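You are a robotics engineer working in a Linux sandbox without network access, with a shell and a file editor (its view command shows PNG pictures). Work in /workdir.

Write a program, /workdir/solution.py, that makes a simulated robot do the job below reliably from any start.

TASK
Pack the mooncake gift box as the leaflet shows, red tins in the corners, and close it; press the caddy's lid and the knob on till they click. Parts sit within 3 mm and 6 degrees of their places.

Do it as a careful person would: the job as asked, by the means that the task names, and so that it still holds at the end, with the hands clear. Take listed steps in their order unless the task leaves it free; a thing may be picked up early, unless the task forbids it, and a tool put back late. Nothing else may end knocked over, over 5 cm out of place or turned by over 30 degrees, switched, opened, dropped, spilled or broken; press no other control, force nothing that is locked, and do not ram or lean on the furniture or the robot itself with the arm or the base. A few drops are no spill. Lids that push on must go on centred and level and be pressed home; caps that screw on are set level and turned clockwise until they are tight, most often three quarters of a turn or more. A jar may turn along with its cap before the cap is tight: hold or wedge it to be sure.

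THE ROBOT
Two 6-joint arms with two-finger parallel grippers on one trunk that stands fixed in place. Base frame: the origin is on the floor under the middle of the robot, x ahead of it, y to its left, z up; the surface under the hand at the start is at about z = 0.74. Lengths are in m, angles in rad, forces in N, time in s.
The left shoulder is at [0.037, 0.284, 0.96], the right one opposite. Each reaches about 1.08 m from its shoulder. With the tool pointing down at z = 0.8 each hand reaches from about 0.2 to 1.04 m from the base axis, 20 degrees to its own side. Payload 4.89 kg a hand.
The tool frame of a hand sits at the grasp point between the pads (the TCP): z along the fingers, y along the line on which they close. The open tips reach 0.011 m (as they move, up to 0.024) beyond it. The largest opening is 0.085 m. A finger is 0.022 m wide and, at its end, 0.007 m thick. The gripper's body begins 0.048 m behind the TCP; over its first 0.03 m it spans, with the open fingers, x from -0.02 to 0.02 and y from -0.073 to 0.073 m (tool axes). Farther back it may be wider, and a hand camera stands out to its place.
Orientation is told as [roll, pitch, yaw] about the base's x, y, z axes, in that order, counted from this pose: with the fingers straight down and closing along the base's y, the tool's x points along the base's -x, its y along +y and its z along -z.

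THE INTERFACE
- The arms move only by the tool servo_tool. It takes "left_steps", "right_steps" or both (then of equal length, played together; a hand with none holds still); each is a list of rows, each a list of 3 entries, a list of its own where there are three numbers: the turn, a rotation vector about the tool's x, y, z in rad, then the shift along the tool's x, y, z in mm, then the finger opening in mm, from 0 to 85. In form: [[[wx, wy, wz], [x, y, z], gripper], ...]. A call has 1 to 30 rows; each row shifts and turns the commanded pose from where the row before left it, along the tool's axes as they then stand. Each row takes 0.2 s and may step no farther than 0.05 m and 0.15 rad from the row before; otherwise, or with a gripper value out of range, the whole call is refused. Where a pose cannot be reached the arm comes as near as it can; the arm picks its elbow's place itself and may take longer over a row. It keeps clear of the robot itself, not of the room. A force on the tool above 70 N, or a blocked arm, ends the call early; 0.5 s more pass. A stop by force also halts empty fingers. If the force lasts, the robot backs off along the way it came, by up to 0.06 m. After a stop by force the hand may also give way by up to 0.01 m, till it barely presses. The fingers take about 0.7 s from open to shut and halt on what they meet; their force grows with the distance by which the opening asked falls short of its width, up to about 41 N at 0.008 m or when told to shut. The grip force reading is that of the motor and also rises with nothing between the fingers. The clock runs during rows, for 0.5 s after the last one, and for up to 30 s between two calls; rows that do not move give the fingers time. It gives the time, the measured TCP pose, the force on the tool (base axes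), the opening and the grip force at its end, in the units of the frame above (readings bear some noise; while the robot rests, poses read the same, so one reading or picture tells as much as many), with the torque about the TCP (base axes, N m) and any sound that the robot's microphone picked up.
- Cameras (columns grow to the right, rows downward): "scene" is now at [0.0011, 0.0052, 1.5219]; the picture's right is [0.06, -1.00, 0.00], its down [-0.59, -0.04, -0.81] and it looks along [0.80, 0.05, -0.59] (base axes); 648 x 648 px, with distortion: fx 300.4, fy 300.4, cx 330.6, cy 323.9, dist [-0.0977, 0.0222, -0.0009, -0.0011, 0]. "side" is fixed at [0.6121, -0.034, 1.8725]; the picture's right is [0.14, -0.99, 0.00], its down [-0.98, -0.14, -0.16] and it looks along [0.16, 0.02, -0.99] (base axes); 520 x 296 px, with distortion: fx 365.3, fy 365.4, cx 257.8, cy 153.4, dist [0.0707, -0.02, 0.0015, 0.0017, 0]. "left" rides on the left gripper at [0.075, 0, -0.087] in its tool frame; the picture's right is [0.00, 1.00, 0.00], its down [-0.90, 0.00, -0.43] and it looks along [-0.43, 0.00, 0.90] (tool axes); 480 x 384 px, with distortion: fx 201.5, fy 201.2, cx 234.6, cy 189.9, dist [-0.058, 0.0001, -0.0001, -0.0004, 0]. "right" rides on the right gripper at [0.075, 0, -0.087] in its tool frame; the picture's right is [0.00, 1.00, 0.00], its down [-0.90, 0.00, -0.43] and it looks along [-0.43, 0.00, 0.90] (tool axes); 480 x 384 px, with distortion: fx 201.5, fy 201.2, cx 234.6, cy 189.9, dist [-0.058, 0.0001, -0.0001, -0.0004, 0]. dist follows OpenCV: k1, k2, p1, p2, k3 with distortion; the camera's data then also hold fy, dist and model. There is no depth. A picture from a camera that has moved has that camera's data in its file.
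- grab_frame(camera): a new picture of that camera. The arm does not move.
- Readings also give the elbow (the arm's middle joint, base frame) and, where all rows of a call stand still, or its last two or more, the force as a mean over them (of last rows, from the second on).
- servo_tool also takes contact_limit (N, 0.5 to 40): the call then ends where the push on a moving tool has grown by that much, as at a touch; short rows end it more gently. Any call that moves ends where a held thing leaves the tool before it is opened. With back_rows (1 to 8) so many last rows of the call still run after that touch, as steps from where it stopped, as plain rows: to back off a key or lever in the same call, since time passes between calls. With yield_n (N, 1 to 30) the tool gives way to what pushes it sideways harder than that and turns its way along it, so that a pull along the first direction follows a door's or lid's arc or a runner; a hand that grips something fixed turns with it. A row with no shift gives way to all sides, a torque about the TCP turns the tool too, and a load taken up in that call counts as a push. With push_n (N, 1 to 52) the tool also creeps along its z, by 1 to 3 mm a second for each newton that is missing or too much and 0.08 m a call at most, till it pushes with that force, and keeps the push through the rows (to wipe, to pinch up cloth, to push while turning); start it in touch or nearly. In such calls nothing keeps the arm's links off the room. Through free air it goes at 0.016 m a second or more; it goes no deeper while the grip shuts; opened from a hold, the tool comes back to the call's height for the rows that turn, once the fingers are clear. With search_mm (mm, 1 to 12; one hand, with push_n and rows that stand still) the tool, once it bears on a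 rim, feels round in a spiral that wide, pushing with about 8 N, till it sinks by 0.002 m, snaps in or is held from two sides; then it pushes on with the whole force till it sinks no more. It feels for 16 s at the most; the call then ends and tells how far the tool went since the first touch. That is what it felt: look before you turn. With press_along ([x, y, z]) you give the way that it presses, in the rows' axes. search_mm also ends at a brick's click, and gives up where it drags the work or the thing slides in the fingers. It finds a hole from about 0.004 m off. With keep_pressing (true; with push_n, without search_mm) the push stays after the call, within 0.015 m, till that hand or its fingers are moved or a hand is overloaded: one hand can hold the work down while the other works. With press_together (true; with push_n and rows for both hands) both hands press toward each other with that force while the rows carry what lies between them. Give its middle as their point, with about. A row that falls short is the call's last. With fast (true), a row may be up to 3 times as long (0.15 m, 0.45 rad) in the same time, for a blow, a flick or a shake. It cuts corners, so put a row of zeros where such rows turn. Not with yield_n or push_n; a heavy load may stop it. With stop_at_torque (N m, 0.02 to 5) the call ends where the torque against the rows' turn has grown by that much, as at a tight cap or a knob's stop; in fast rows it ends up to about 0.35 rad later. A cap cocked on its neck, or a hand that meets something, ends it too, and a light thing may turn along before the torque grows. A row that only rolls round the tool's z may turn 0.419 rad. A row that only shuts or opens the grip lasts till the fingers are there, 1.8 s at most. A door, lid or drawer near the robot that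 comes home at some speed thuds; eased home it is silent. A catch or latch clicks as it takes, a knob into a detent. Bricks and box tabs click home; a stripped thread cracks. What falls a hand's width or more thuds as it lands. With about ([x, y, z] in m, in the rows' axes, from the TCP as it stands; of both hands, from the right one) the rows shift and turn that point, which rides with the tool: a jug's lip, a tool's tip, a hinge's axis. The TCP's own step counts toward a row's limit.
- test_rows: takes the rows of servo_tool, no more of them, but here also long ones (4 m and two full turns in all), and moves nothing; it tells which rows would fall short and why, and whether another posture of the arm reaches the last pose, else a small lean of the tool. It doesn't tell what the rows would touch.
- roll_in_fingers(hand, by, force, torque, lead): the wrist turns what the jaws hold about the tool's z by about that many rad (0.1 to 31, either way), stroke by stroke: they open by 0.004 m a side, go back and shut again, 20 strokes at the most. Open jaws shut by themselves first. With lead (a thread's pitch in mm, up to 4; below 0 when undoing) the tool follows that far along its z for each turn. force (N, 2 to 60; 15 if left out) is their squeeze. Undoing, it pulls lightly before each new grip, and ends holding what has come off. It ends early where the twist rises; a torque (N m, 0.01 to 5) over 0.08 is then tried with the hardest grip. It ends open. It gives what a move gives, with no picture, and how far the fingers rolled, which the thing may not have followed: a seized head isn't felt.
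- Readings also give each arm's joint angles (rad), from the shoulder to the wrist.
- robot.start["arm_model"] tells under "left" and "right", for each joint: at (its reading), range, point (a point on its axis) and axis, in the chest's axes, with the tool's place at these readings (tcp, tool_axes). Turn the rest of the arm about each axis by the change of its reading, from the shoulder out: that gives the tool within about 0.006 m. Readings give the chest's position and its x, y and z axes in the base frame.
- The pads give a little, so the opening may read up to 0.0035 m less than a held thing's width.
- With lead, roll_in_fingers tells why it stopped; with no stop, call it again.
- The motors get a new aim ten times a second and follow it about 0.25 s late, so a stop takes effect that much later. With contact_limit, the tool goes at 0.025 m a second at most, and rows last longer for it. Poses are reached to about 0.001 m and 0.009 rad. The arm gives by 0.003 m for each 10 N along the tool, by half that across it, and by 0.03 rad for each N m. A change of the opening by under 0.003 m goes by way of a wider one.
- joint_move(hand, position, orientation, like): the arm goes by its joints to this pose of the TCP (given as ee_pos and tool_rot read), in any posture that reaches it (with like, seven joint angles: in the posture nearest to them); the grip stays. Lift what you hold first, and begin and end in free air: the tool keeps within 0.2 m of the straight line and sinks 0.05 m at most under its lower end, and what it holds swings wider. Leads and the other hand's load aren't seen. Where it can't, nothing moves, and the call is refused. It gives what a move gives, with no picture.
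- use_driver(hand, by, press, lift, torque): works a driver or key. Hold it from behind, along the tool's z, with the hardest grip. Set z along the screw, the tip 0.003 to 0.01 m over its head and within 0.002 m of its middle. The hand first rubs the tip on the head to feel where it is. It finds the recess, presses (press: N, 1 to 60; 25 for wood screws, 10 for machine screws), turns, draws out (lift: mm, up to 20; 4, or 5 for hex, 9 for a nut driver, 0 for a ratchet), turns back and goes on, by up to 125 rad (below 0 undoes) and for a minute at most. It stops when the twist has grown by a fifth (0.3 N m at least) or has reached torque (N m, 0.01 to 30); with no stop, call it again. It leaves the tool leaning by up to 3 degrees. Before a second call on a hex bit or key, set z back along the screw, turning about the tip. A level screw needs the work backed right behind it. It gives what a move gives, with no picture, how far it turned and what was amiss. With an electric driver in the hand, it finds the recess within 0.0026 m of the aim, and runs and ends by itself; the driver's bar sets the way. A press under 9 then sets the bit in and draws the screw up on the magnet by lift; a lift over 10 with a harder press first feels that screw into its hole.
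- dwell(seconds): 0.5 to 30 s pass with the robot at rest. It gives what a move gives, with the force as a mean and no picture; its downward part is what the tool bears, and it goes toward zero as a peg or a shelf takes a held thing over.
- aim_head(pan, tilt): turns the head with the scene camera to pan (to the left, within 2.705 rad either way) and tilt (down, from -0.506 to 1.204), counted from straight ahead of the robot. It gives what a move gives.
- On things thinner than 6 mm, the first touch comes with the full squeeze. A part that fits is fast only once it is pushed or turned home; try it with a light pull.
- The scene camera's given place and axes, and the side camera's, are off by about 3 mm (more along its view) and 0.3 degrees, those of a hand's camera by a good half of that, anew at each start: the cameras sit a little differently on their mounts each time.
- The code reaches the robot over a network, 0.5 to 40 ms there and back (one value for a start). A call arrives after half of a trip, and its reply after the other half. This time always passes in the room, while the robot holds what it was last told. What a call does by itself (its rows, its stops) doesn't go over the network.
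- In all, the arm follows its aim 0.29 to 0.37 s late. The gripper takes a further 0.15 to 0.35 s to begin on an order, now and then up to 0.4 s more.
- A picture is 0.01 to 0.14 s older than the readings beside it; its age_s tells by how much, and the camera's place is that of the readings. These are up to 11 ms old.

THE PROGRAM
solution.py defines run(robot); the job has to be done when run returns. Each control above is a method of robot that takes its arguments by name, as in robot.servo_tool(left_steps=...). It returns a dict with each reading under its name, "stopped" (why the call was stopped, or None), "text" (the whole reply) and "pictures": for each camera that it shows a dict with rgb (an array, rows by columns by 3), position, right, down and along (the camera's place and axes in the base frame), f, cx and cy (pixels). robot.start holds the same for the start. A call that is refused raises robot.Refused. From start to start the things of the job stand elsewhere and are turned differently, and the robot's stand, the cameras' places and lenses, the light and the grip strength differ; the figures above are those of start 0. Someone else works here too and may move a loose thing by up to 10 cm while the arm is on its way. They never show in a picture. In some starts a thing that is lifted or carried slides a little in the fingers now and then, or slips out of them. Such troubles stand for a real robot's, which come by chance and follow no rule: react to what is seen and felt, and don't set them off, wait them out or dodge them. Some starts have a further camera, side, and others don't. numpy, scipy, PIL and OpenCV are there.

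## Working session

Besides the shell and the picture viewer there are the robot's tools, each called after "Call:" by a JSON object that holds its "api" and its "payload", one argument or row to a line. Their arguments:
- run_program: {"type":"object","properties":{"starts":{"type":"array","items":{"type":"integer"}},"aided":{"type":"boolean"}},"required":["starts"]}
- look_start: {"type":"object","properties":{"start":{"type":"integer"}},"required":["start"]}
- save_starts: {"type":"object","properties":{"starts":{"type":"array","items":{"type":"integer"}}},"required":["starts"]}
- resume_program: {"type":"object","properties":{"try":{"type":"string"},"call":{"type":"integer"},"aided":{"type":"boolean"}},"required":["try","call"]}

Start 0 reads:
time_s: 0.0
left_ee_pos: [0.5761, 0.1965, 1.0398]
left_tool_rot: [0.0, 0.0, 0.0]
left_wrist_force: [1.2, 0.7, 0.9]
left_ft_torque: [-0.03, 0.02, -0.03]
left_width: 0.0854
left_grip_force: 0.1
left_joint angles: [0.168, 0.157, 0.0, 1.667, 1.824, 1.571, 0.168]
left_elbow: [0.1245, 0.4041, 1.3827]
right_ee_pos: [0.5936, -0.293, 1.0449]
right_tool_rot: [0.0, 0.0, 0.0]
right_wrist_force: [-0.3, 0.2, 0.1]
right_ft_torque: [0.04, 0.04, 0.03]
right_width: 0.0851
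right_grip_force: 0.0
right_joint angles: [-0.012, 0.122, 0.0, 1.693, 1.815, 1.571, -0.012]
right_elbow: [0.1119, -0.4141, 1.3822]
chest position: [-0.0, 0.0, 0.9601]
chest axes: [[1.0, -0.0004, 0.0], [0.0004, 1.0, 0.0], [0.0, 0.0, 1.0]]
head pan, tilt: [0.059, 0.634]
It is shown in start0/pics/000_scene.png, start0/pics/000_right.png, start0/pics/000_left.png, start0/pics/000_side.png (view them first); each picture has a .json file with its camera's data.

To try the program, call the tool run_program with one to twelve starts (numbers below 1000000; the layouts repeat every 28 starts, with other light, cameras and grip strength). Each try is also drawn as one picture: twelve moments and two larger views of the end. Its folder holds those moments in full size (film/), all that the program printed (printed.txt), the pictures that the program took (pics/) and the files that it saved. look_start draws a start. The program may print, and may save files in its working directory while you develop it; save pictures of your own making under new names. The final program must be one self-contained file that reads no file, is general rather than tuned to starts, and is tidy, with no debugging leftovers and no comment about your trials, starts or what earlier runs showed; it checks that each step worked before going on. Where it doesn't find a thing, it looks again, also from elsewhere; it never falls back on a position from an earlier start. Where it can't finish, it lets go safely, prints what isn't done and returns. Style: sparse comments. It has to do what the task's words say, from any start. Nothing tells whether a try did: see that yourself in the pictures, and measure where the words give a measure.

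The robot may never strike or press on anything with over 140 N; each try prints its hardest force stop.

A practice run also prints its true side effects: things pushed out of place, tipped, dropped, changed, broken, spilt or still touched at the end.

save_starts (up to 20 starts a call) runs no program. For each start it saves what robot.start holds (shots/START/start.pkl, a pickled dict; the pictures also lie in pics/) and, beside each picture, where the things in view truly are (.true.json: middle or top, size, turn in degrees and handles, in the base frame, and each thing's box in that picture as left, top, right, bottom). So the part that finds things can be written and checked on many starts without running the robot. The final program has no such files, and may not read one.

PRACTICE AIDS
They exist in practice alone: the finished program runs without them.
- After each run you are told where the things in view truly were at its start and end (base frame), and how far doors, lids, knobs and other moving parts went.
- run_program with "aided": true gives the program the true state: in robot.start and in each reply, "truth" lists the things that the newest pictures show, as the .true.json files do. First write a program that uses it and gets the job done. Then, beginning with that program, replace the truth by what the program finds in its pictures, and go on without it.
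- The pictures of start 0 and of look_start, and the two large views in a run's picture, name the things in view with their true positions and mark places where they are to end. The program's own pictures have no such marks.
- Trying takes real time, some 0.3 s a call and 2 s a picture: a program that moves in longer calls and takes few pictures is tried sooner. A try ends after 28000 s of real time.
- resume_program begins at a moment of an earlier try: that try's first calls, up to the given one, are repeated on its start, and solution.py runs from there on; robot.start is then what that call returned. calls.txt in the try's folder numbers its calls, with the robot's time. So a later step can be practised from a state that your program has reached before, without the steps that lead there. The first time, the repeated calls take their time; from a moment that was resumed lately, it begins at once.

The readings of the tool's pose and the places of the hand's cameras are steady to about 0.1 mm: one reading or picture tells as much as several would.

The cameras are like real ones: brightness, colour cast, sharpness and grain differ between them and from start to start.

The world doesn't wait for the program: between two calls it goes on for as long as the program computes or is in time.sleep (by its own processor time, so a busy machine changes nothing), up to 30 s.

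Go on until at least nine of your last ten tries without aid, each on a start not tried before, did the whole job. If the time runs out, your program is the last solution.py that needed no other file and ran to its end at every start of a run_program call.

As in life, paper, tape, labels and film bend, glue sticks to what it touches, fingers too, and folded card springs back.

```bash
cd /workdir; ls -laR . | head -50; for f in start0/pics/*.json; do echo $f; cat $f; echo; done; nproc; free -g; python3 -c "import cv2, numpy, scipy; print(cv2.__version__, numpy.__version__, scipy.__version__)"
```

```text
.:
total 16
drwxr-xr-x  4 agent agent 4096 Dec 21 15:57 .
drwxr-xr-x 22 root  root  4096 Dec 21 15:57 ..
drwxr-xr-x  2 agent agent 4096 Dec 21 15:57 pics
drwxr-xr-x  3 agent agent 4096 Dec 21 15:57 start0

./pics:
total 8
drwxr-xr-x 2 agent agent 4096 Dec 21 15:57 .
drwxr-xr-x 4 agent agent 4096 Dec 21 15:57 ..

./start0:
total 12
drwxr-xr-x 3 agent agent 4096 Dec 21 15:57 .
drwxr-xr-x 4 agent agent 4096 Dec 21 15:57 ..
drwxr-xr-x 2 agent agent 4096 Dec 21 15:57 pics

./start0/pics:
total 1100
drwxr-xr-x 2 agent agent   4096 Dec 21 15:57 .
drwxr-xr-x 3 agent agent   4096 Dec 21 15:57 ..
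-rw-r--r-- 1 agent agent    272 Jan  1  1970 000_left.json
-rw-r--r-- 1 agent agent 214732 Jan  1  1970 000_left.png
-rw-r--r-- 1 agent agent    272 Jan  1  1970 000_right.json
-rw-r--r-- 1 agent agent 214818 Jan  1  1970 000_right.png
-rw-r--r-- 1 agent agent    278 Jan  1  1970 000_scene.json
-rw-r--r-- 1 agent agent 468945 Jan  1  1970 000_scene.png
-rw-r--r-- 1 agent agent    272 Jan  1  1970 000_side.json
-rw-r--r-- 1 agent agent 193771 Jan  1  1970 000_side.png
start0/pics/000_left.json
{"position": [0.5014, 0.1966, 1.1263], "right": [-0.0004, 1.0, 0.0002], "down": [0.902, 0.0003, 0.4318], "along": [0.4318, 0.0003, -0.902], "f": 201.5, "cx": 234.6, "cy": 189.9, "fy": 201.2, "dist": [-0.058, 0.0001, -0.0001, -0.0004, 0], "model": "radial", "age_s": 0.041}
start0/pics/000_right.json
{"position": [0.5184, -0.2935, 1.131], "right": [0.0004, 1.0, 0.0001], "down": [0.9021, -0.0004, 0.4316], "along": [0.4316, -0.0, -0.9021], "f": 201.5, "cx": 234.6, "cy": 189.9, "fy": 201.2, "dist": [-0.058, 0.0001, -0.0001, -0.0004, 0], "model": "radial", "age_s": 0.022}
start0/pics/000_scene.json
{"position": [0.0011, 0.0052, 1.5219], "right": [0.0597, -0.9982, 0.0], "down": [-0.5912, -0.0354, -0.8058], "along": [0.8043, 0.0481, -0.5923], "f": 300.4, "cx": 330.6, "cy": 323.9, "fy": 300.4, "dist": [-0.0977, 0.0222, -0.0009, -0.0011, 0], "model": "radial", "age_s": 0.022}
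start0/pics/000_side.json
{"position": [0.6121, -0.034, 1.8725], "right": [0.1421, -0.9898, 0.0], "down": [-0.9769, -0.1403, -0.161], "along": [0.1593, 0.0229, -0.987], "f": 365.3, "cx": 257.8, "cy": 153.4, "fy": 365.4, "dist": [0.0707, -0.02, 0.0015, 0.0017, 0], "model": "radial", "age_s": 0.022}
2
               total        used        free      shared  buff/cache   available
Mem:               3           0           3           0           0           3
Swap:              0           0           0
4.12.0 2.3.5 1.16.1
```

View /workdir/start0/pics/000_scene.png

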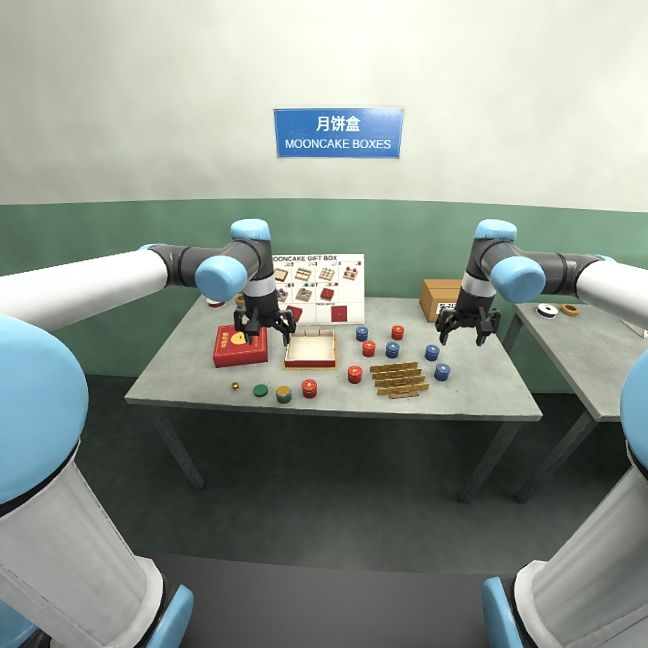

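View /workdir/start0/pics/000_right.png

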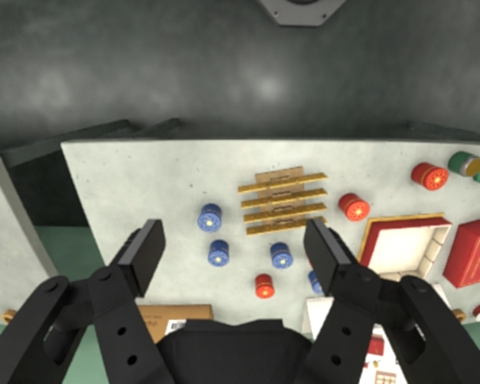

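View /workdir/start0/pics/000_left.png

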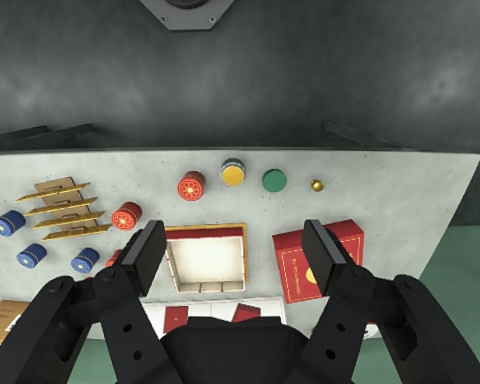

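View /workdir/start0/pics/000_side.png

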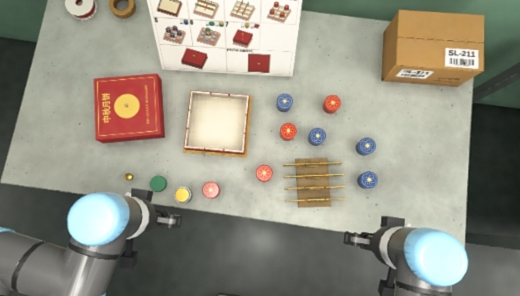

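Call:
{"api": "look_start", "payload": {
  "start": 0
}}

```text
time_s: 0.0
left_ee_pos: [0.5761, 0.1965, 1.0398]
left_tool_rot: [0.0, 0.0, 0.0]
left_wrist_force: [1.2, 0.7, 0.9]
left_ft_torque: [-0.03, 0.02, -0.03]
left_width: 0.0854
left_grip_force: 0.1
left_joint angles: [0.168, 0.157, 0.0, 1.667, 1.824, 1.571, 0.168]
left_elbow: [0.1245, 0.4041, 1.3827]
right_ee_pos: [0.5936, -0.293, 1.0449]
right_tool_rot: [0.0, 0.0, 0.0]
right_wrist_force: [-0.3, 0.2, 0.1]
right_ft_torque: [0.04, 0.04, 0.03]
right_width: 0.0851
right_grip_force: 0.0
right_joint angles: [-0.012, 0.122, 0.0, 1.693, 1.815, 1.571, -0.012]
right_elbow: [0.1119, -0.4141, 1.3822]
chest position: [-0.0, 0.0, 0.9601]
chest axes: [[1.0, -0.0004, 0.0], [0.0004, 1.0, 0.0], [0.0, 0.0, 1.0]]
head pan, tilt: [0.059, 0.634]
pictures: runs/001_start0/pics/000_scene.png, runs/001_start0/pics/000_right.png, runs/001_start0/pics/000_left.png, runs/001_start0/pics/000_side.png
```

Call:
{"api": "save_starts", "payload": {
  "starts": [0,1,2,3,4,5,6,7,8,9,10,11,12,13]
}}

```text
shots/0: start.pkl, 
shots/1: start.pkl, 
shots/2: start.pkl, 
shots/3: start.pkl, pics/000_scene.true.json, pics/000_right.true.json, pics/000_left.true.json, pics/000_side.true.json
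shots/4: start.pkl, 
shots/5: start.pkl, 
shots/6: start.pkl, 
shots/7: start.pkl, 
shots/8: start.pkl, pics/000_scene.true.json, pics/000_right.true.json, pics/000_left.true.json, pics/000_side.true.json
shots/9: start.pkl, 
shots/10: start.pkl, 
shots/11: start.pkl, pics/000_scene.true.json, pics/000_right.true.json, pics/000_left.true.json, pics/000_side.true.json
shots/12: start.pkl, pics/000_scene.true.json, pics/000_right.true.json, pics/000_left.true.json, pics/000_side.true.json
shots/13: start.pkl, pics/000_scene.true.json, pics/000_right.true.json, pics/000_left.true.json, pics/000_side.true.json
```

```bash
cd /workdir; find shots runs -type f | head -150; python3 -c "
import json
for c in ['scene','side','left','right']:
    print(c); d=json.load(open(f'shots/3/pics/000_{c}.true.json'))
    if isinstance(d,list):
        for t in d: print('  ',t)
    else: print(d)
"
```

```text
shots/3/start.pkl
shots/3/pics/000_scene.png
shots/3/pics/000_left.json
shots/3/pics/000_left.png
shots/3/pics/000_side.true.json
shots/3/pics/000_scene.json
shots/3/pics/000_scene.true.json
shots/3/pics/000_right.true.json
shots/3/pics/000_right.png
shots/3/pics/000_left.true.json
shots/3/pics/000_side.json
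shots/3/pics/000_right.json
shots/3/pics/000_side.png
shots/8/start.pkl
shots/8/pics/000_scene.png
shots/8/pics/000_left.json
shots/8/pics/000_left.png
shots/8/pics/000_side.true.json
shots/8/pics/000_scene.json
shots/8/pics/000_scene.true.json
shots/8/pics/000_right.true.json
shots/8/pics/000_right.png
shots/8/pics/000_left.true.json
shots/8/pics/000_side.json
shots/8/pics/000_right.json
shots/8/pics/000_side.png
shots/5/start.pkl
shots/5/pics/000_scene.png
shots/5/pics/000_left.json
shots/5/pics/000_left.png
shots/5/pics/000_scene.json
shots/5/pics/000_right.png
shots/5/pics/000_side.json
shots/5/pics/000_right.json
shots/5/pics/000_side.png
shots/9/start.pkl
shots/9/pics/000_scene.png
shots/9/pics/000_left.json
shots/9/pics/000_left.png
shots/9/pics/000_scene.json
shots/9/pics/000_right.png
shots/9/pics/000_side.json
shots/9/pics/000_right.json
shots/9/pics/000_side.png
shots/2/start.pkl
shots/2/pics/000_scene.png
shots/2/pics/000_left.json
shots/2/pics/000_left.png
shots/2/pics/000_scene.json
shots/2/pics/000_right.png
shots/2/pics/000_side.json
shots/2/pics/000_right.json
shots/2/pics/000_side.png
shots/11/start.pkl
shots/11/pics/000_scene.png
shots/11/pics/000_left.json
shots/11/pics/000_left.png
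shots/11/pics/000_side.true.json
shots/11/pics/000_scene.json
shots/11/pics/000_scene.true.json
shots/11/pics/000_right.true.json
shots/11/pics/000_right.png
shots/11/pics/000_left.true.json
shots/11/pics/000_side.json
shots/11/pics/000_right.json
shots/11/pics/000_side.png
shots/13/start.pkl
shots/13/pics/000_scene.png
shots/13/pics/000_left.json
shots/13/pics/000_left.png
shots/13/pics/000_side.true.json
shots/13/pics/000_scene.json
shots/13/pics/000_scene.true.json
shots/13/pics/000_right.true.json
shots/13/pics/000_right.png
shots/13/pics/000_left.true.json
shots/13/pics/000_side.json
shots/13/pics/000_right.json
shots/13/pics/000_side.png
shots/6/start.pkl
shots/6/pics/000_scene.png
shots/6/pics/000_left.json
shots/6/pics/000_left.png
shots/6/pics/000_scene.json
shots/6/pics/000_right.png
shots/6/pics/000_side.json
shots/6/pics/000_right.json
shots/6/pics/000_side.png
shots/7/start.pkl
shots/7/pics/000_scene.png
shots/7/pics/000_left.json
shots/7/pics/000_left.png
shots/7/pics/000_scene.json
shots/7/pics/000_right.png
shots/7/pics/000_side.json
shots/7/pics/000_right.json
shots/7/pics/000_side.png
shots/0/start.pkl
shots/0/pics/000_scene.png
shots/0/pics/000_left.json
shots/0/pics/000_left.png
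shots/0/pics/000_scene.json
shots/0/pics/000_right.png
shots/0/pics/000_side.json
shots/0/pics/000_right.json
shots/0/pics/000_side.png
shots/10/start.pkl
shots/10/pics/000_scene.png
shots/10/pics/000_left.json
shots/10/pics/000_left.png
shots/10/pics/000_scene.json
shots/10/pics/000_right.png
shots/10/pics/000_side.json
shots/10/pics/000_right.json
shots/10/pics/000_side.png
shots/12/start.pkl
shots/12/pics/000_scene.png
shots/12/pics/000_left.json
shots/12/pics/000_left.png
shots/12/pics/000_side.true.json
shots/12/pics/000_scene.json
shots/12/pics/000_scene.true.json
shots/12/pics/000_right.true.json
shots/12/pics/000_right.png
shots/12/pics/000_left.true.json
shots/12/pics/000_side.json
shots/12/pics/000_right.json
shots/12/pics/000_side.png
shots/4/start.pkl
shots/4/pics/000_scene.png
shots/4/pics/000_left.json
shots/4/pics/000_left.png
shots/4/pics/000_scene.json
shots/4/pics/000_right.png
shots/4/pics/000_side.json
shots/4/pics/000_right.json
shots/4/pics/000_side.png
shots/1/start.pkl
shots/1/pics/000_scene.png
shots/1/pics/000_left.json
shots/1/pics/000_left.png
shots/1/pics/000_scene.json
shots/1/pics/000_right.png
shots/1/pics/000_side.json
shots/1/pics/000_right.json
shots/1/pics/000_side.png
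runs/001_start0/pics/000_scene.png
runs/001_start0/pics/000_left.json
runs/001_start0/pics/000_left.png
runs/001_start0/pics/000_scene.json
scene
{'time_s': 0.0, 'things': [{'name': 'mooncake box base', 'centre': [0.88, 0.181, 0.758], 'size': [0.2, 0.2, 0.037], 'yaw': 180.0, 'tilt': 0, 'foot_top_z': [0.74, 0.777], 'box': [257, 220, 327, 270]}, {'name': 'slotted card divider', 'centre': [0.653, -0.148, 0.759], 'size': [0.178, 0.002, 0.028], 'yaw': -91.0, 'tilt': 0, 'foot_top_z': [0.745, 0.773], 'box': [368, 296, 434, 307]}, {'name': 'slotted card divider', 'centre': [0.689, -0.148, 0.759], 'size': [0.178, 0.002, 0.028], 'yaw': -91.0, 'tilt': 0, 'foot_top_z': [0.745, 0.773], 'box': [368, 286, 433, 297]}, {'name': 'slotted card divider', 'centre': [0.725, -0.149, 0.759], 'size': [0.178, 0.002, 0.028], 'yaw': -91.0, 'tilt': 180, 'foot_top_z': [0.745, 0.773], 'box': [368, 277, 431, 288]}, {'name': 'slotted card divider', 'centre': [0.761, -0.149, 0.759], 'size': [0.178, 0.002, 0.028], 'yaw': -91.0, 'tilt': 180, 'foot_top_z': [0.745, 0.773], 'box': [369, 268, 430, 280]}, {'name': 'lotus mooncake tin', 'centre': [0.917, -0.029, 0.762], 'size': [0.05, 0.05, 0.044], 'yaw': -127.0, 'tilt': 0, 'foot_top_z': [0.74, 0.784], 'box': [351, 228, 367, 248]}, {'name': 'lotus mooncake tin', 'centre': [0.87, -0.362, 0.762], 'size': [0.05, 0.05, 0.044], 'yaw': 47.0, 'tilt': 0, 'foot_top_z': [0.74, 0.784], 'box': [454, 241, 474, 262]}, {'name': 'lotus mooncake tin', 'centre': [0.857, -0.119, 0.762], 'size': [0.05, 0.05, 0.044], 'yaw': -22.0, 'tilt': 0, 'foot_top_z': [0.74, 0.784], 'box': [379, 240, 397, 261]}, {'name': 'lotus mooncake tin', 'centre': [0.94, -0.145, 0.762], 'size': [0.05, 0.05, 0.044], 'yaw': 12.0, 'tilt': 0, 'foot_top_z': [0.74, 0.784], 'box': [386, 224, 403, 244]}, {'name': 'bean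 mooncake tin', 'centre': [0.676, 0.052, 0.762], 'size': [0.05, 0.05, 0.044], 'yaw': -29.0, 'tilt': 0, 'foot_top_z': [0.74, 0.784], 'box': [321, 279, 338, 302]}, {'name': 'bean mooncake tin', 'centre': [0.771, -0.299, 0.762], 'size': [0.05, 0.05, 0.044], 'yaw': -132.0, 'tilt': 0, 'foot_top_z': [0.74, 0.784], 'box': [439, 262, 459, 283]}, {'name': 'bean mooncake tin', 'centre': [0.997, -0.241, 0.762], 'size': [0.05, 0.05, 0.044], 'yaw': 114.0, 'tilt': 0, 'foot_top_z': [0.74, 0.784], 'box': [413, 216, 431, 235]}, {'name': 'bean mooncake tin', 'centre': [0.975, -0.335, 0.762], 'size': [0.05, 0.05, 0.044], 'yaw': -139.0, 'tilt': 0, 'foot_top_z': [0.74, 0.784], 'box': [442, 221, 460, 240]}, {'name': 'tea caddy', 'centre': [0.814, -0.009, 0.76], 'size': [0.049, 0.049, 0.04], 'yaw': -108.0, 'tilt': 0, 'foot_top_z': [0.74, 0.78], 'box': [344, 250, 361, 269]}, {'name': 'mooncake box lid', 'centre': [0.886, 0.485, 0.771], 'size': [0.192, 0.192, 0.062], 'yaw': 150.0, 'tilt': 0, 'foot_top_z': [0.74, 0.801], 'box': [156, 207, 244, 272]}, {'name': 'tea caddy lid', 'centre': [0.694, 0.287, 0.746], 'size': [0.05, 0.05, 0.012], 'yaw': -65.0, 'tilt': 0, 'foot_top_z': [0.74, 0.752], 'box': [241, 279, 258, 295]}]}
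side
{'time_s': 0.0, 'things': [{'name': 'mooncake box base', 'centre': [0.88, 0.181, 0.758], 'size': [0.2, 0.2, 0.037], 'yaw': 180.0, 'tilt': 0, 'foot_top_z': [0.74, 0.777], 'box': [206, 118, 276, 185]}, {'name': 'slotted card divider', 'centre': [0.653, -0.148, 0.759], 'size': [0.178, 0.002, 0.028], 'yaw': -91.0, 'tilt': 0, 'foot_top_z': [0.745, 0.773], 'box': [328, 177, 381, 194]}, {'name': 'slotted card divider', 'centre': [0.689, -0.148, 0.759], 'size': [0.178, 0.002, 0.028], 'yaw': -91.0, 'tilt': 0, 'foot_top_z': [0.745, 0.773], 'box': [323, 167, 377, 184]}, {'name': 'slotted card divider', 'centre': [0.725, -0.149, 0.759], 'size': [0.178, 0.002, 0.028], 'yaw': -91.0, 'tilt': 180, 'foot_top_z': [0.745, 0.773], 'box': [320, 157, 372, 174]}, {'name': 'slotted card divider', 'centre': [0.761, -0.149, 0.759], 'size': [0.178, 0.002, 0.028], 'yaw': -91.0, 'tilt': 180, 'foot_top_z': [0.745, 0.773], 'box': [317, 148, 368, 163]}, {'name': 'lotus mooncake tin', 'centre': [0.917, -0.029, 0.762], 'size': [0.05, 0.05, 0.044], 'yaw': -127.0, 'tilt': 0, 'foot_top_z': [0.74, 0.784], 'box': [288, 115, 303, 133]}, {'name': 'lotus mooncake tin', 'centre': [0.87, -0.362, 0.762], 'size': [0.05, 0.05, 0.044], 'yaw': 47.0, 'tilt': 0, 'foot_top_z': [0.74, 0.784], 'box': [380, 102, 398, 120]}, {'name': 'lotus mooncake tin', 'centre': [0.857, -0.119, 0.762], 'size': [0.05, 0.05, 0.044], 'yaw': -22.0, 'tilt': 0, 'foot_top_z': [0.74, 0.784], 'box': [317, 123, 333, 141]}, {'name': 'lotus mooncake tin', 'centre': [0.94, -0.145, 0.762], 'size': [0.05, 0.05, 0.044], 'yaw': 12.0, 'tilt': 0, 'foot_top_z': [0.74, 0.784], 'box': [316, 101, 332, 119]}, {'name': 'bean mooncake tin', 'centre': [0.676, 0.052, 0.762], 'size': [0.05, 0.05, 0.044], 'yaw': -29.0, 'tilt': 0, 'foot_top_z': [0.74, 0.784], 'box':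 [286, 186, 303, 203]}, {'name': 'bean mooncake tin', 'centre': [0.771, -0.299, 0.762], 'size': [0.05, 0.05, 0.044], 'yaw': -132.0, 'tilt': 0, 'foot_top_z': [0.74, 0.784], 'box': [374, 132, 392, 150]}, {'name': 'bean mooncake tin', 'centre': [0.997, -0.241, 0.762], 'size': [0.05, 0.05, 0.044], 'yaw': 114.0, 'tilt': 0, 'foot_top_z': [0.74, 0.784], 'box': [335, 81, 351, 98]}, {'name': 'bean mooncake tin', 'centre': [0.975, -0.335, 0.762], 'size': [0.05, 0.05, 0.044], 'yaw': -139.0, 'tilt': 0, 'foot_top_z': [0.74, 0.784], 'box': [361, 80, 378, 98]}, {'name': 'tea caddy', 'centre': [0.814, -0.009, 0.76], 'size': [0.049, 0.049, 0.04], 'yaw': -108.0, 'tilt': 0, 'foot_top_z': [0.74, 0.78], 'box': [291, 144, 306, 161]}, {'name': 'mooncake box lid', 'centre': [0.886, 0.485, 0.771], 'size': [0.192, 0.192, 0.062], 'yaw': 150.0, 'tilt': 0, 'foot_top_z': [0.74, 0.801], 'box': [110, 136, 190, 207]}, {'name': 'tea caddy lid', 'centre': [0.694, 0.287, 0.746], 'size': [0.05, 0.05, 0.012], 'yaw': -65.0, 'tilt': 0, 'foot_top_z': [0.74, 0.752], 'box': [216, 202, 231, 217]}]}
left
{'time_s': 0.0, 'things': [{'name': 'mooncake box base', 'centre': [0.88, 0.181, 0.758], 'size': [0.2, 0.2, 0.037], 'yaw': 180.0, 'tilt': 0, 'foot_top_z': [0.74, 0.777], 'box': [190, 240, 271, 302]}, {'name': 'slotted card divider', 'centre': [0.653, -0.148, 0.759], 'size': [0.178, 0.002, 0.028], 'yaw': -91.0, 'tilt': 0, 'foot_top_z': [0.745, 0.773], 'box': [39, 194, 123, 203]}, {'name': 'slotted card divider', 'centre': [0.689, -0.148, 0.759], 'size': [0.178, 0.002, 0.028], 'yaw': -91.0, 'tilt': 0, 'foot_top_z': [0.745, 0.773], 'box': [46, 208, 126, 217]}, {'name': 'slotted card divider', 'centre': [0.725, -0.149, 0.759], 'size': [0.178, 0.002, 0.028], 'yaw': -91.0, 'tilt': 180, 'foot_top_z': [0.745, 0.773], 'box':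 [51, 220, 130, 230]}, {'name': 'slotted card divider', 'centre': [0.761, -0.149, 0.759], 'size': [0.178, 0.002, 0.028], 'yaw': -91.0, 'tilt': 180, 'foot_top_z': [0.745, 0.773], 'box': [57, 232, 132, 242]}, {'name': 'lotus mooncake tin', 'centre': [0.917, -0.029, 0.762], 'size': [0.05, 0.05, 0.044], 'yaw': -127.0, 'tilt': 0, 'foot_top_z': [0.74, 0.784], 'box': [147, 271, 166, 297]}, {'name': 'lotus mooncake tin', 'centre': [0.87, -0.362, 0.762], 'size': [0.05, 0.05, 0.044], 'yaw': 47.0, 'tilt': 0, 'foot_top_z': [0.74, 0.784], 'box': [20, 254, 50, 280]}, {'name': 'lotus mooncake tin', 'centre': [0.857, -0.119, 0.762], 'size': [0.05, 0.05, 0.044], 'yaw': -22.0, 'tilt': 0, 'foot_top_z': [0.74, 0.784], 'box': [103, 254, 118, 270]}, {'name': 'lotus mooncake tin', 'centre': [0.94, -0.145, 0.762], 'size': [0.05, 0.05, 0.044], 'yaw': 12.0, 'tilt': 0, 'foot_top_z': [0.74, 0.784]}, {'name': 'bean mooncake tin', 'centre': [0.676, 0.052, 0.762], 'size': [0.05, 0.05, 0.044], 'yaw': -29.0, 'tilt': 0, 'foot_top_z': [0.74, 0.784], 'box': [156, 194, 184, 223]}, {'name': 'bean mooncake tin', 'centre': [0.771, -0.299, 0.762], 'size': [0.05, 0.05, 0.044], 'yaw': -132.0, 'tilt': 0, 'foot_top_z': [0.74, 0.784], 'box': [24, 227, 56, 254]}, {'name': 'bean mooncake tin', 'centre': [0.997, -0.241, 0.762], 'size': [0.05, 0.05, 0.044], 'yaw': 114.0, 'tilt': 0, 'foot_top_z': [0.74, 0.784]}, {'name': 'bean mooncake tin', 'centre': [0.975, -0.335, 0.762], 'size': [0.05, 0.05, 0.044], 'yaw': -139.0, 'tilt': 0, 'foot_top_z': [0.74, 0.784]}, {'name': 'tea caddy', 'centre': [0.814, -0.009, 0.76], 'size': [0.049, 0.049, 0.04], 'yaw': -108.0, 'tilt': 0, 'foot_top_z': [0.74, 0.78]}, {'name': 'mooncake box lid', 'centre': [0.886, 0.485, 0.771], 'size': [0.192, 0.192, 0.062], 'yaw': 150.0, 'tilt': 0, 'foot_top_z':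 [0.74, 0.801], 'box': [292, 230, 403, 311]}, {'name': 'tea caddy lid', 'centre': [0.694, 0.287, 0.746], 'size': [0.05, 0.05, 0.012], 'yaw': -65.0, 'tilt': 0, 'foot_top_z': [0.74, 0.752], 'box': [266, 201, 288, 222]}]}
right
{'time_s': 0.0, 'things': [{'name': 'mooncake box base', 'centre': [0.88, 0.181, 0.758], 'size': [0.2, 0.2, 0.037], 'yaw': 180.0, 'tilt': 0, 'foot_top_z': [0.74, 0.777], 'box': [350, 208, 442, 273]}, {'name': 'slotted card divider', 'centre': [0.653, -0.148, 0.759], 'size': [0.178, 0.002, 0.028], 'yaw': -91.0, 'tilt': 0, 'foot_top_z': [0.745, 0.773], 'box': [245, 162, 328, 168]}, {'name': 'slotted card divider', 'centre': [0.689, -0.148, 0.759], 'size': [0.178, 0.002, 0.028], 'yaw': -91.0, 'tilt': 0, 'foot_top_z': [0.745, 0.773], 'box': [245, 177, 325, 183]}, {'name': 'slotted card divider', 'centre': [0.725, -0.149, 0.759], 'size': [0.178, 0.002, 0.028], 'yaw': -91.0, 'tilt': 180, 'foot_top_z': [0.745, 0.773], 'box': [243, 191, 321, 198]}, {'name': 'slotted card divider', 'centre': [0.761, -0.149, 0.759], 'size': [0.178, 0.002, 0.028], 'yaw': -91.0, 'tilt': 180, 'foot_top_z': [0.745, 0.773], 'box': [243, 204, 319, 211]}, {'name': 'lotus mooncake tin', 'centre': [0.917, -0.029, 0.762], 'size': [0.05, 0.05, 0.044], 'yaw': -127.0, 'tilt': 0, 'foot_top_z': [0.74, 0.784]}, {'name': 'lotus mooncake tin', 'centre': [0.87, -0.362, 0.762], 'size': [0.05, 0.05, 0.044], 'yaw': 47.0, 'tilt': 0, 'foot_top_z': [0.74, 0.784], 'box': [185, 232, 206, 257]}, {'name': 'lotus mooncake tin', 'centre': [0.857, -0.119, 0.762], 'size': [0.05, 0.05, 0.044], 'yaw': -22.0, 'tilt': 0, 'foot_top_z': [0.74, 0.784], 'box': [278, 227, 300, 253]}, {'name': 'lotus mooncake tin', 'centre': [0.94, -0.145, 0.762], 'size': [0.05, 0.05, 0.044], 'yaw': 12.0, 'tilt': 0, 'foot_top_z': [0.74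, 0.784], 'box': [266, 252, 286, 275]}, {'name': 'bean mooncake tin', 'centre': [0.676, 0.052, 0.762], 'size': [0.05, 0.05, 0.044], 'yaw': -29.0, 'tilt': 0, 'foot_top_z': [0.74, 0.784], 'box': [356, 162, 389, 189]}, {'name': 'bean mooncake tin', 'centre': [0.771, -0.299, 0.762], 'size': [0.05, 0.05, 0.044], 'yaw': -132.0, 'tilt': 0, 'foot_top_z': [0.74, 0.784], 'box': [207, 199, 229, 225]}, {'name': 'bean mooncake tin', 'centre': [0.997, -0.241, 0.762], 'size': [0.05, 0.05, 0.044], 'yaw': 114.0, 'tilt': 0, 'foot_top_z': [0.74, 0.784], 'box': [232, 266, 250, 290]}, {'name': 'bean mooncake tin', 'centre': [0.975, -0.335, 0.762], 'size': [0.05, 0.05, 0.044], 'yaw': -139.0, 'tilt': 0, 'foot_top_z': [0.74, 0.784], 'box': [199, 260, 218, 284]}, {'name': 'tea caddy', 'centre': [0.814, -0.009, 0.76], 'size': [0.049, 0.049, 0.04], 'yaw': -108.0, 'tilt': 0, 'foot_top_z': [0.74, 0.78], 'box': [321, 213, 345, 237]}, {'name': 'mooncake box lid', 'centre': [0.886, 0.485, 0.771], 'size': [0.192, 0.192, 0.062], 'yaw': 150.0, 'tilt': 0, 'foot_top_z': [0.74, 0.801], 'box': [434, 199, 515, 284]}, {'name': 'tea caddy lid', 'centre': [0.694, 0.287, 0.746], 'size': [0.05, 0.05, 0.012], 'yaw': -65.0, 'tilt': 0, 'foot_top_z': [0.74, 0.752], 'box': [440, 169, 462, 190]}]}
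```

View /workdir/runs/001_start0/pics/000_scene.png

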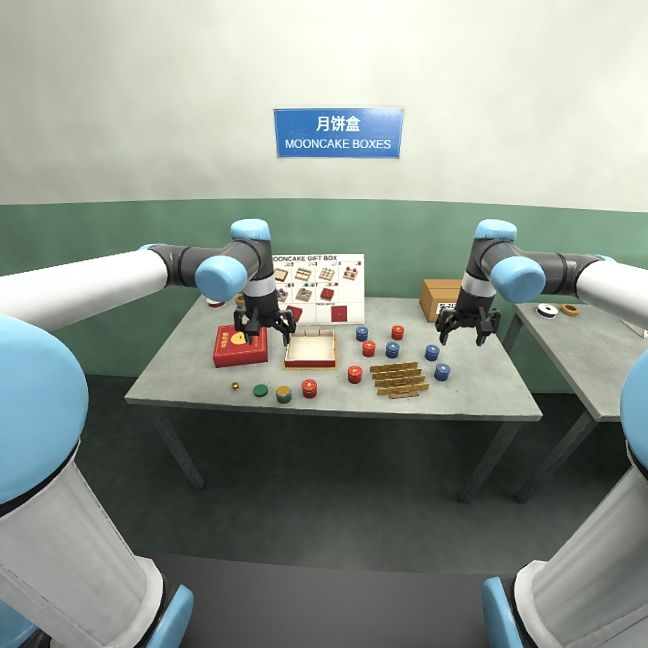

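View /workdir/runs/001_start0/pics/000_side.png

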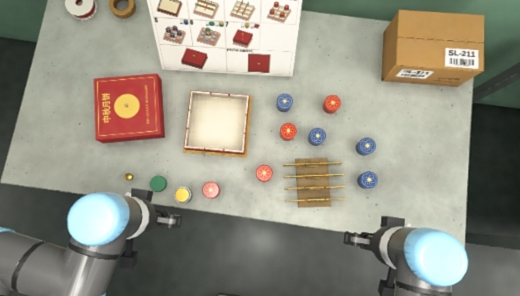

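```bash
cd /workdir; python3 -c "
import pickle, numpy as np
for s in [0,3]:
    d=pickle.load(open(f'shots/{s}/start.pkl','rb'))
    for k,v in d.items():
        if k=='pictures':
            for c,p in v.items(): print('  ',c,{kk:(vv if kk!='rgb' else vv.shape) for kk,vv in p.items()})
        else: print(k,repr(v)[:3000])
    print('-----')
"
python3 -c "
import cv2, numpy as np, os
ims=[]
for s in range(14):
    p=f'shots/{s}/pics/000_scene.png'
    im=cv2.imread(p); print(s, im.shape, sorted(os.listdir(f'shots/{s}/pics')))
    im=im[150:450,100:580].copy(); cv2.putText(im,str(s),(5,25),0,0.8,(0,255,255),2); ims.append(im)
ims+= [np.zeros_like(ims[0])]*1
cv2.imwrite('pics/m_scene.png',np.vstack([np.hstack(ims[i*3:i*3+3]) for i in range(5)]))
"
```

```text
stopped None
text 'time_s: 0.0\nleft_ee_pos: [0.5761, 0.1965, 1.0398]\nleft_tool_rot: [0.0, 0.0, 0.0]\nleft_wrist_force: [1.2, 0.7, 0.9]\nleft_ft_torque: [-0.03, 0.02, -0.03]\nleft_width: 0.0854\nleft_grip_force: 0.1\nleft_joint angles: [0.168, 0.157, 0.0, 1.667, 1.824, 1.571, 0.168]\nleft_elbow: [0.1245, 0.4041, 1.3827]\nright_ee_pos: [0.5936, -0.293, 1.0449]\nright_tool_rot: [0.0, 0.0, 0.0]\nright_wrist_force: [-0.3, 0.2, 0.1]\nright_ft_torque: [0.04, 0.04, 0.03]\nright_width: 0.0851\nright_grip_force: 0.0\nright_joint angles: [-0.012, 0.122, 0.0, 1.693, 1.815, 1.571, -0.012]\nright_elbow: [0.1119, -0.4141, 1.3822]\nchest position: [-0.0, 0.0, 0.9601]\nchest axes: [[1.0, -0.0004, 0.0], [0.0004, 1.0, 0.0], [0.0, 0.0, 1.0]]\nhead pan, tilt: [0.059, 0.634]'
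time_s 0.0
left_ee_pos [0.5761, 0.1965, 1.0398]
left_tool_rot [0.0, 0.0, 0.0]
left_wrist_force [1.2, 0.7, 0.9]
left_ft_torque [-0.03, 0.02, -0.03]
left_width 0.0854
left_grip_force 0.1
left_joint angles [0.168, 0.157, 0.0, 1.667, 1.824, 1.571, 0.168]
left_elbow [0.1245, 0.4041, 1.3827]
right_ee_pos [0.5936, -0.293, 1.0449]
right_tool_rot [0.0, 0.0, 0.0]
right_wrist_force [-0.3, 0.2, 0.1]
right_ft_torque [0.04, 0.04, 0.03]
right_width 0.0851
right_grip_force 0.0
right_joint angles [-0.012, 0.122, 0.0, 1.693, 1.815, 1.571, -0.012]
right_elbow [0.1119, -0.4141, 1.3822]
chest position [-0.0, 0.0, 0.9601]
chest axes [[1.0, -0.0004, 0.0], [0.0004, 1.0, 0.0], [0.0, 0.0, 1.0]]
head pan, tilt [0.059, 0.634]
   scene {'position': array([1.1000e-03, 5.2000e-03, 1.5219e+00]), 'right': array([ 0.0597, -0.9982,  0.    ]), 'down': array([-0.5912, -0.0354, -0.8058]), 'along': array([ 0.8043,  0.0481, -0.5923]), 'f': 300.4, 'cx': 330.6, 'cy': 323.9, 'fy': 300.4, 'dist': array([-0.0977,  0.0222, -0.0009, -0.0011,  0.    ]), 'model': 'radial', 'age_s': 0.022, 'rgb': (648, 648, 3)}
   right {'position': array([ 0.5184, -0.2935,  1.131 ]), 'right': array([4.e-04, 1.e+00, 1.e-04]), 'down': array([ 9.021e-01, -4.000e-04,  4.316e-01]), 'along': array([ 0.4316, -0.    , -0.9021]), 'f': 201.5, 'cx': 234.6, 'cy': 189.9, 'fy': 201.2, 'dist': array([-0.058 ,  0.0001, -0.0001, -0.0004,  0.    ]), 'model': 'radial', 'age_s': 0.022, 'rgb': (384, 480, 3)}
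   left {'position': array([0.5014, 0.1966, 1.1263]), 'right': array([-4.e-04,  1.e+00,  2.e-04]), 'down': array([9.020e-01, 3.000e-04, 4.318e-01]), 'along': array([ 4.318e-01,  3.000e-04, -9.020e-01]), 'f': 201.5, 'cx': 234.6, 'cy': 189.9, 'fy': 201.2, 'dist': array([-0.058 ,  0.0001, -0.0001, -0.0004,  0.    ]), 'model': 'radial', 'age_s': 0.041, 'rgb': (384, 480, 3)}
   side {'position': array([ 0.6121, -0.034 ,  1.8725]), 'right': array([ 0.1421, -0.9898,  0.    ]), 'down': array([-0.9769, -0.1403, -0.161 ]), 'along': array([ 0.1593,  0.0229, -0.987 ]), 'f': 365.3, 'cx': 257.8, 'cy': 153.4, 'fy': 365.4, 'dist': array([ 0.0707, -0.02  ,  0.0015,  0.0017,  0.    ]), 'model': 'radial', 'age_s': 0.022, 'rgb': (296, 520, 3)}
arm_model {'left': {'at': [0.16773, 0.15708, 0.0, 1.66627, 1.82352, 1.57045, 0.16755], 'range': [[-2.96706, 2.96706], [-1.65806, 1.95477], [0.0, 0.0], [0.03491, 2.86234], [-1.15192, 4.76475], [-2.96706, 2.96706], [-3.05433, 3.05433]], 'point': [[0.06, 0.42, 0.0], [0.037, 0.2839, 0.0], [0.037, 0.2839, 0.0], [0.1244, 0.402, 0.4198], [0.4986, 0.3387, 0.3218], [0.4774, 0.2134, 0.3218], [0.576, 0.1967, 0.2218]], 'axis': [[0.0, 0.0, -1.0], [0.1669, 0.986, 0.0], [0.0, 0.0, 0.0], [0.1669, 0.986, 0.0], [-0.1669, -0.986, 0.0], [0.986, -0.1669, 0.0002], [-0.0002, 0.0003, 1.0]], 'slides': [False, False, False, False, False, False, False], 'tcp': [0.5761, 0.1967, 0.0798], 'tool_axes': [[-1.0, 0.0002, -0.0002], [0.0002, 1.0, -0.0003], [0.0002, -0.0003, -1.0]]}, 'right': {'at': [-0.01292, 0.12217, 0.0, 1.69349, 1.81567, 1.5708, -0.01257], 'range': [[-2.96706, 2.96706], [-1.65806, 1.95477], [0.0, 0.0], [0.03491, 2.86234], [-1.15192, 4.76475], [-2.96706, 2.96706], [-3.05433, 3.05433]], 'point': [[0.06, -0.42, 0.0], [0.0618, -0.282, 0.0], [0.0618, -0.282, 0.0], [0.1119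, -0.4137, 0.4218], [0.4922, -0.4186, 0.3268], [0.4938, -0.2916, 0.3268], [0.5938, -0.2929, 0.2268]], 'axis': [[0.0, 0.0, 1.0], [0.0129, 0.9999, 0.0], [0.0, 0.0, 0.0], [0.0129, 0.9999, 0.0], [-0.0129, -0.9999, 0.0], [-0.9999, 0.0129, 0.0], [0.0, -0.0001, -1.0]], 'slides': [False, False, False, False, False, False, False], 'tcp': [0.5938, -0.2929, 0.0848], 'tool_axes': [[-1.0, 0.0004, 0.0], [0.0004, 1.0, -0.0001], [0.0, -0.0001, -1.0]]}}
-----
stopped None
text 'time_s: 0.0\nleft_ee_pos: [0.5267, 0.1919, 1.0505]\nleft_tool_rot: [0.0, 0.0, 0.0]\nleft_wrist_force: [1.1, -0.5, -0.5]\nleft_ft_torque: [0.0, 0.03, 0.0]\nleft_width: 0.0851\nleft_grip_force: 0.1\nleft_joint angles: [0.194, 0.049, 0.0, 1.759, 1.808, 1.571, 0.194]\nleft_elbow: [0.0815, 0.4083, 1.388]\nright_ee_pos: [0.5893, -0.2617, 1.0889]\nright_tool_rot: [0.0, 0.0, 0.0]\nright_wrist_force: [-0.2, 0.4, -0.9]\nright_ft_torque: [0.0, 0.0, 0.01]\nright_width: 0.0853\nright_grip_force: 0.1\nright_joint angles: [0.045, 0.112, 0.0, 1.59, 1.702, 1.571, 0.047]\nright_elbow: [0.1055, -0.4108, 1.3825]\nchest position: [-0.0001, -0.0002, 0.96]\nchest axes: [[1.0, -0.0004, 0.0], [0.0004, 1.0, 0.0], [0.0, 0.0, 1.0]]\nhead pan, tilt: [0.061, 0.913]'
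time_s 0.0
left_ee_pos [0.5267, 0.1919, 1.0505]
left_tool_rot [0.0, 0.0, 0.0]
left_wrist_force [1.1, -0.5, -0.5]
left_ft_torque [0.0, 0.03, 0.0]
left_width 0.0851
left_grip_force 0.1
left_joint angles [0.194, 0.049, 0.0, 1.759, 1.808, 1.571, 0.194]
left_elbow [0.0815, 0.4083, 1.388]
right_ee_pos [0.5893, -0.2617, 1.0889]
right_tool_rot [0.0, 0.0, 0.0]
right_wrist_force [-0.2, 0.4, -0.9]
right_ft_torque [0.0, 0.0, 0.01]
right_width 0.0853
right_grip_force 0.1
right_joint angles [0.045, 0.112, 0.0, 1.59, 1.702, 1.571, 0.047]
right_elbow [0.1055, -0.4108, 1.3825]
chest position [-0.0001, -0.0002, 0.96]
chest axes [[1.0, -0.0004, 0.0], [0.0004, 1.0, 0.0], [0.0, 0.0, 1.0]]
head pan, tilt [0.061, 0.913]
   scene {'position': array([-0.0114,  0.0046,  1.4991]), 'right': array([ 0.0605, -0.9982,  0.    ]), 'down': array([-0.7901, -0.0479, -0.6111]), 'along': array([ 0.61  ,  0.037 , -0.7915]), 'f': 356.5, 'cx': 330.6, 'cy': 323.9, 'fy': 356.5, 'dist': array([-0.0977,  0.0222, -0.0009, -0.0011,  0.    ]), 'model': 'radial', 'age_s': 0.035, 'rgb': (648, 648, 3)}
   right {'position': array([ 0.5142, -0.2621,  1.1752]), 'right': array([ 2.9e-03,  1.0e+00, -4.0e-04]), 'down': array([ 0.9025, -0.0025,  0.4307]), 'along': array([ 0.4307, -0.0017, -0.9025]), 'f': 201.5, 'cx': 234.6, 'cy': 189.9, 'fy': 201.2, 'dist': array([-0.058 ,  0.0001, -0.0001, -0.0004,  0.    ]), 'model': 'radial', 'age_s': 0.037, 'rgb': (384, 480, 3)}
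   left {'position': array([0.4518, 0.1923, 1.1371]), 'right': array([ 3.2e-03,  1.0e+00, -2.0e-04]), 'down': array([ 0.9023, -0.0028,  0.4312]), 'along': array([ 0.4312, -0.0015, -0.9023]), 'f': 201.5, 'cx': 234.6, 'cy': 189.9, 'fy': 201.2, 'dist': array([-0.058 ,  0.0001, -0.0001, -0.0004,  0.    ]), 'model': 'radial', 'age_s': 0.036, 'rgb': (384, 480, 3)}
   side {'position': array([0.4442, 0.2403, 1.9018]), 'right': array([-0.2788, -0.9604,  0.    ]), 'down': array([-0.9018,  0.2618, -0.3439]), 'along': array([ 0.3302, -0.0959, -0.939 ]), 'f': 353.0, 'cx': 257.8, 'cy': 153.4, 'fy': 353.1, 'dist': array([ 0.0707, -0.02  ,  0.0015,  0.0017,  0.    ]), 'model': 'radial', 'age_s': 0.074, 'rgb': (296, 520, 3)}
arm_model {'left': {'at': [0.19321, 0.04852, 0.0, 1.75894, 1.80746, 1.5708, 0.19286], 'range': [[-2.96706, 2.96706], [-1.65806, 1.95477], [0.0, 0.0], [0.03491, 2.86234], [-1.15192, 4.76475], [-2.96706, 2.96706], [-3.05433, 3.05433]], 'point': [[0.06, 0.42, 0.0], [0.0335, 0.2846, 0.0], [0.0335, 0.2846, 0.0], [0.0789, 0.4092, 0.4245], [0.4529, 0.336, 0.3326], [0.4285, 0.2113, 0.3326], [0.5266, 0.1921, 0.2326]], 'axis': [[0.0, 0.0, -1.0], [0.1921, 0.9814, 0.0], [0.0, 0.0, 0.0], [0.1921, 0.9814, 0.0], [-0.1921, -0.9814, 0.0], [0.9814, -0.1921, 0.0001], [-0.0001, 0.0001, 1.0]], 'slides': [False, False, False, False, False, False, False], 'tcp': [0.5266, 0.1921, 0.0905], 'tool_axes': [[-1.0, 0.0004, -0.0001], [0.0004, 1.0, -0.0001], [0.0001, -0.0001, -1.0]]}, 'right': {'at': [0.0459, 0.1117, 0.0, 1.59052, 1.70222, 1.5708, 0.04643], 'range': [[-2.96706, 2.96706], [-1.65806, 1.95477], [0.0, 0.0], [0.03491, 2.86234], [-1.15192, 4.76475], [-2.96706, 2.96706], [-3.05433, 3.05433]], 'point': [[0.06, -0.42, 0.0], [0.0537, -0.2821, 0.0], [0.0537, -0.2821, 0.0], [0.107, -0.4108, 0.4224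], [0.4952, -0.393, 0.371], [0.4894, -0.2661, 0.371], [0.5893, -0.2615, 0.271]], 'axis': [[0.0, 0.0, 1.0], [-0.0459, 0.9989, 0.0], [0.0, 0.0, 0.0], [-0.0459, 0.9989, 0.0], [0.0459, -0.9989, 0.0], [-0.9989, -0.0459, 0.0], [0.0, 0.0, -1.0]], 'slides': [False, False, False, False, False, False, False], 'tcp': [0.5893, -0.2615, 0.1289], 'tool_axes': [[-1.0, 0.0004, 0.0], [0.0004, 1.0, 0.0], [0.0, 0.0, -1.0]]}}
-----
0 (648, 648, 3) ['000_left.json', '000_left.png', '000_right.json', '000_right.png', '000_scene.json', '000_scene.png', '000_side.json', '000_side.png']
1 (648, 648, 3) ['000_left.json', '000_left.png', '000_right.json', '000_right.png', '000_scene.json', '000_scene.png', '000_side.json', '000_side.png']
2 (648, 648, 3) ['000_left.json', '000_left.png', '000_right.json', '000_right.png', '000_scene.json', '000_scene.png', '000_side.json', '000_side.png']
3 (648, 648, 3) ['000_left.json', '000_left.png', '000_left.true.json', '000_right.json', '000_right.png', '000_right.true.json', '000_scene.json', '000_scene.png', '000_scene.true.json', '000_side.json', '000_side.png', '000_side.true.json']
4 (648, 648, 3) ['000_left.json', '000_left.png', '000_right.json', '000_right.png', '000_scene.json', '000_scene.png', '000_side.json', '000_side.png']
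5 (648, 648, 3) ['000_left.json', '000_left.png', '000_right.json', '000_right.png', '000_scene.json', '000_scene.png', '000_side.json', '000_side.png']
6 (648, 648, 3) ['000_left.json', '000_left.png', '000_right.json', '000_right.png', '000_scene.json', '000_scene.png', '000_side.json', '000_side.png']
7 (648, 648, 3) ['000_left.json', '000_left.png', '000_right.json', '000_right.png', '000_scene.json', '000_scene.png', '000_side.json', '000_side.png']
8 (648, 648, 3) ['000_left.json', '000_left.png', '000_left.true.json', '000_right.json', '000_right.png', '000_right.true.json', '000_scene.json', '000_scene.png', '000_scene.true.json', '000_side.json', '000_side.png', '000_side.true.json']
9 (648, 648, 3) ['000_left.json', '000_left.png', '000_right.json', '000_right.png', '000_scene.json', '000_scene.png', '000_side.json', '000_side.png']
10 (648, 648, 3) ['000_left.json', '000_left.png', '000_right.json', '000_right.png', '000_scene.json', '000_scene.png', '000_side.json', '000_side.png']
11 (648, 648, 3) ['000_left.json', '000_left.png', '000_left.true.json', '000_right.json', '000_right.png', '000_right.true.json', '000_scene.json', '000_scene.png', '000_scene.true.json', '000_side.json', '000_side.png', '000_side.true.json']
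12 (648, 648, 3) ['000_left.json', '000_left.png', '000_left.true.json', '000_right.json', '000_right.png', '000_right.true.json', '000_scene.json', '000_scene.png', '000_scene.true.json', '000_side.json', '000_side.png', '000_side.true.json']
13 (648, 648, 3) ['000_left.json', '000_left.png', '000_left.true.json', '000_right.json', '000_right.png', '000_right.true.json', '000_scene.json', '000_scene.png', '000_scene.true.json', '000_side.json', '000_side.png', '000_side.true.json']
```

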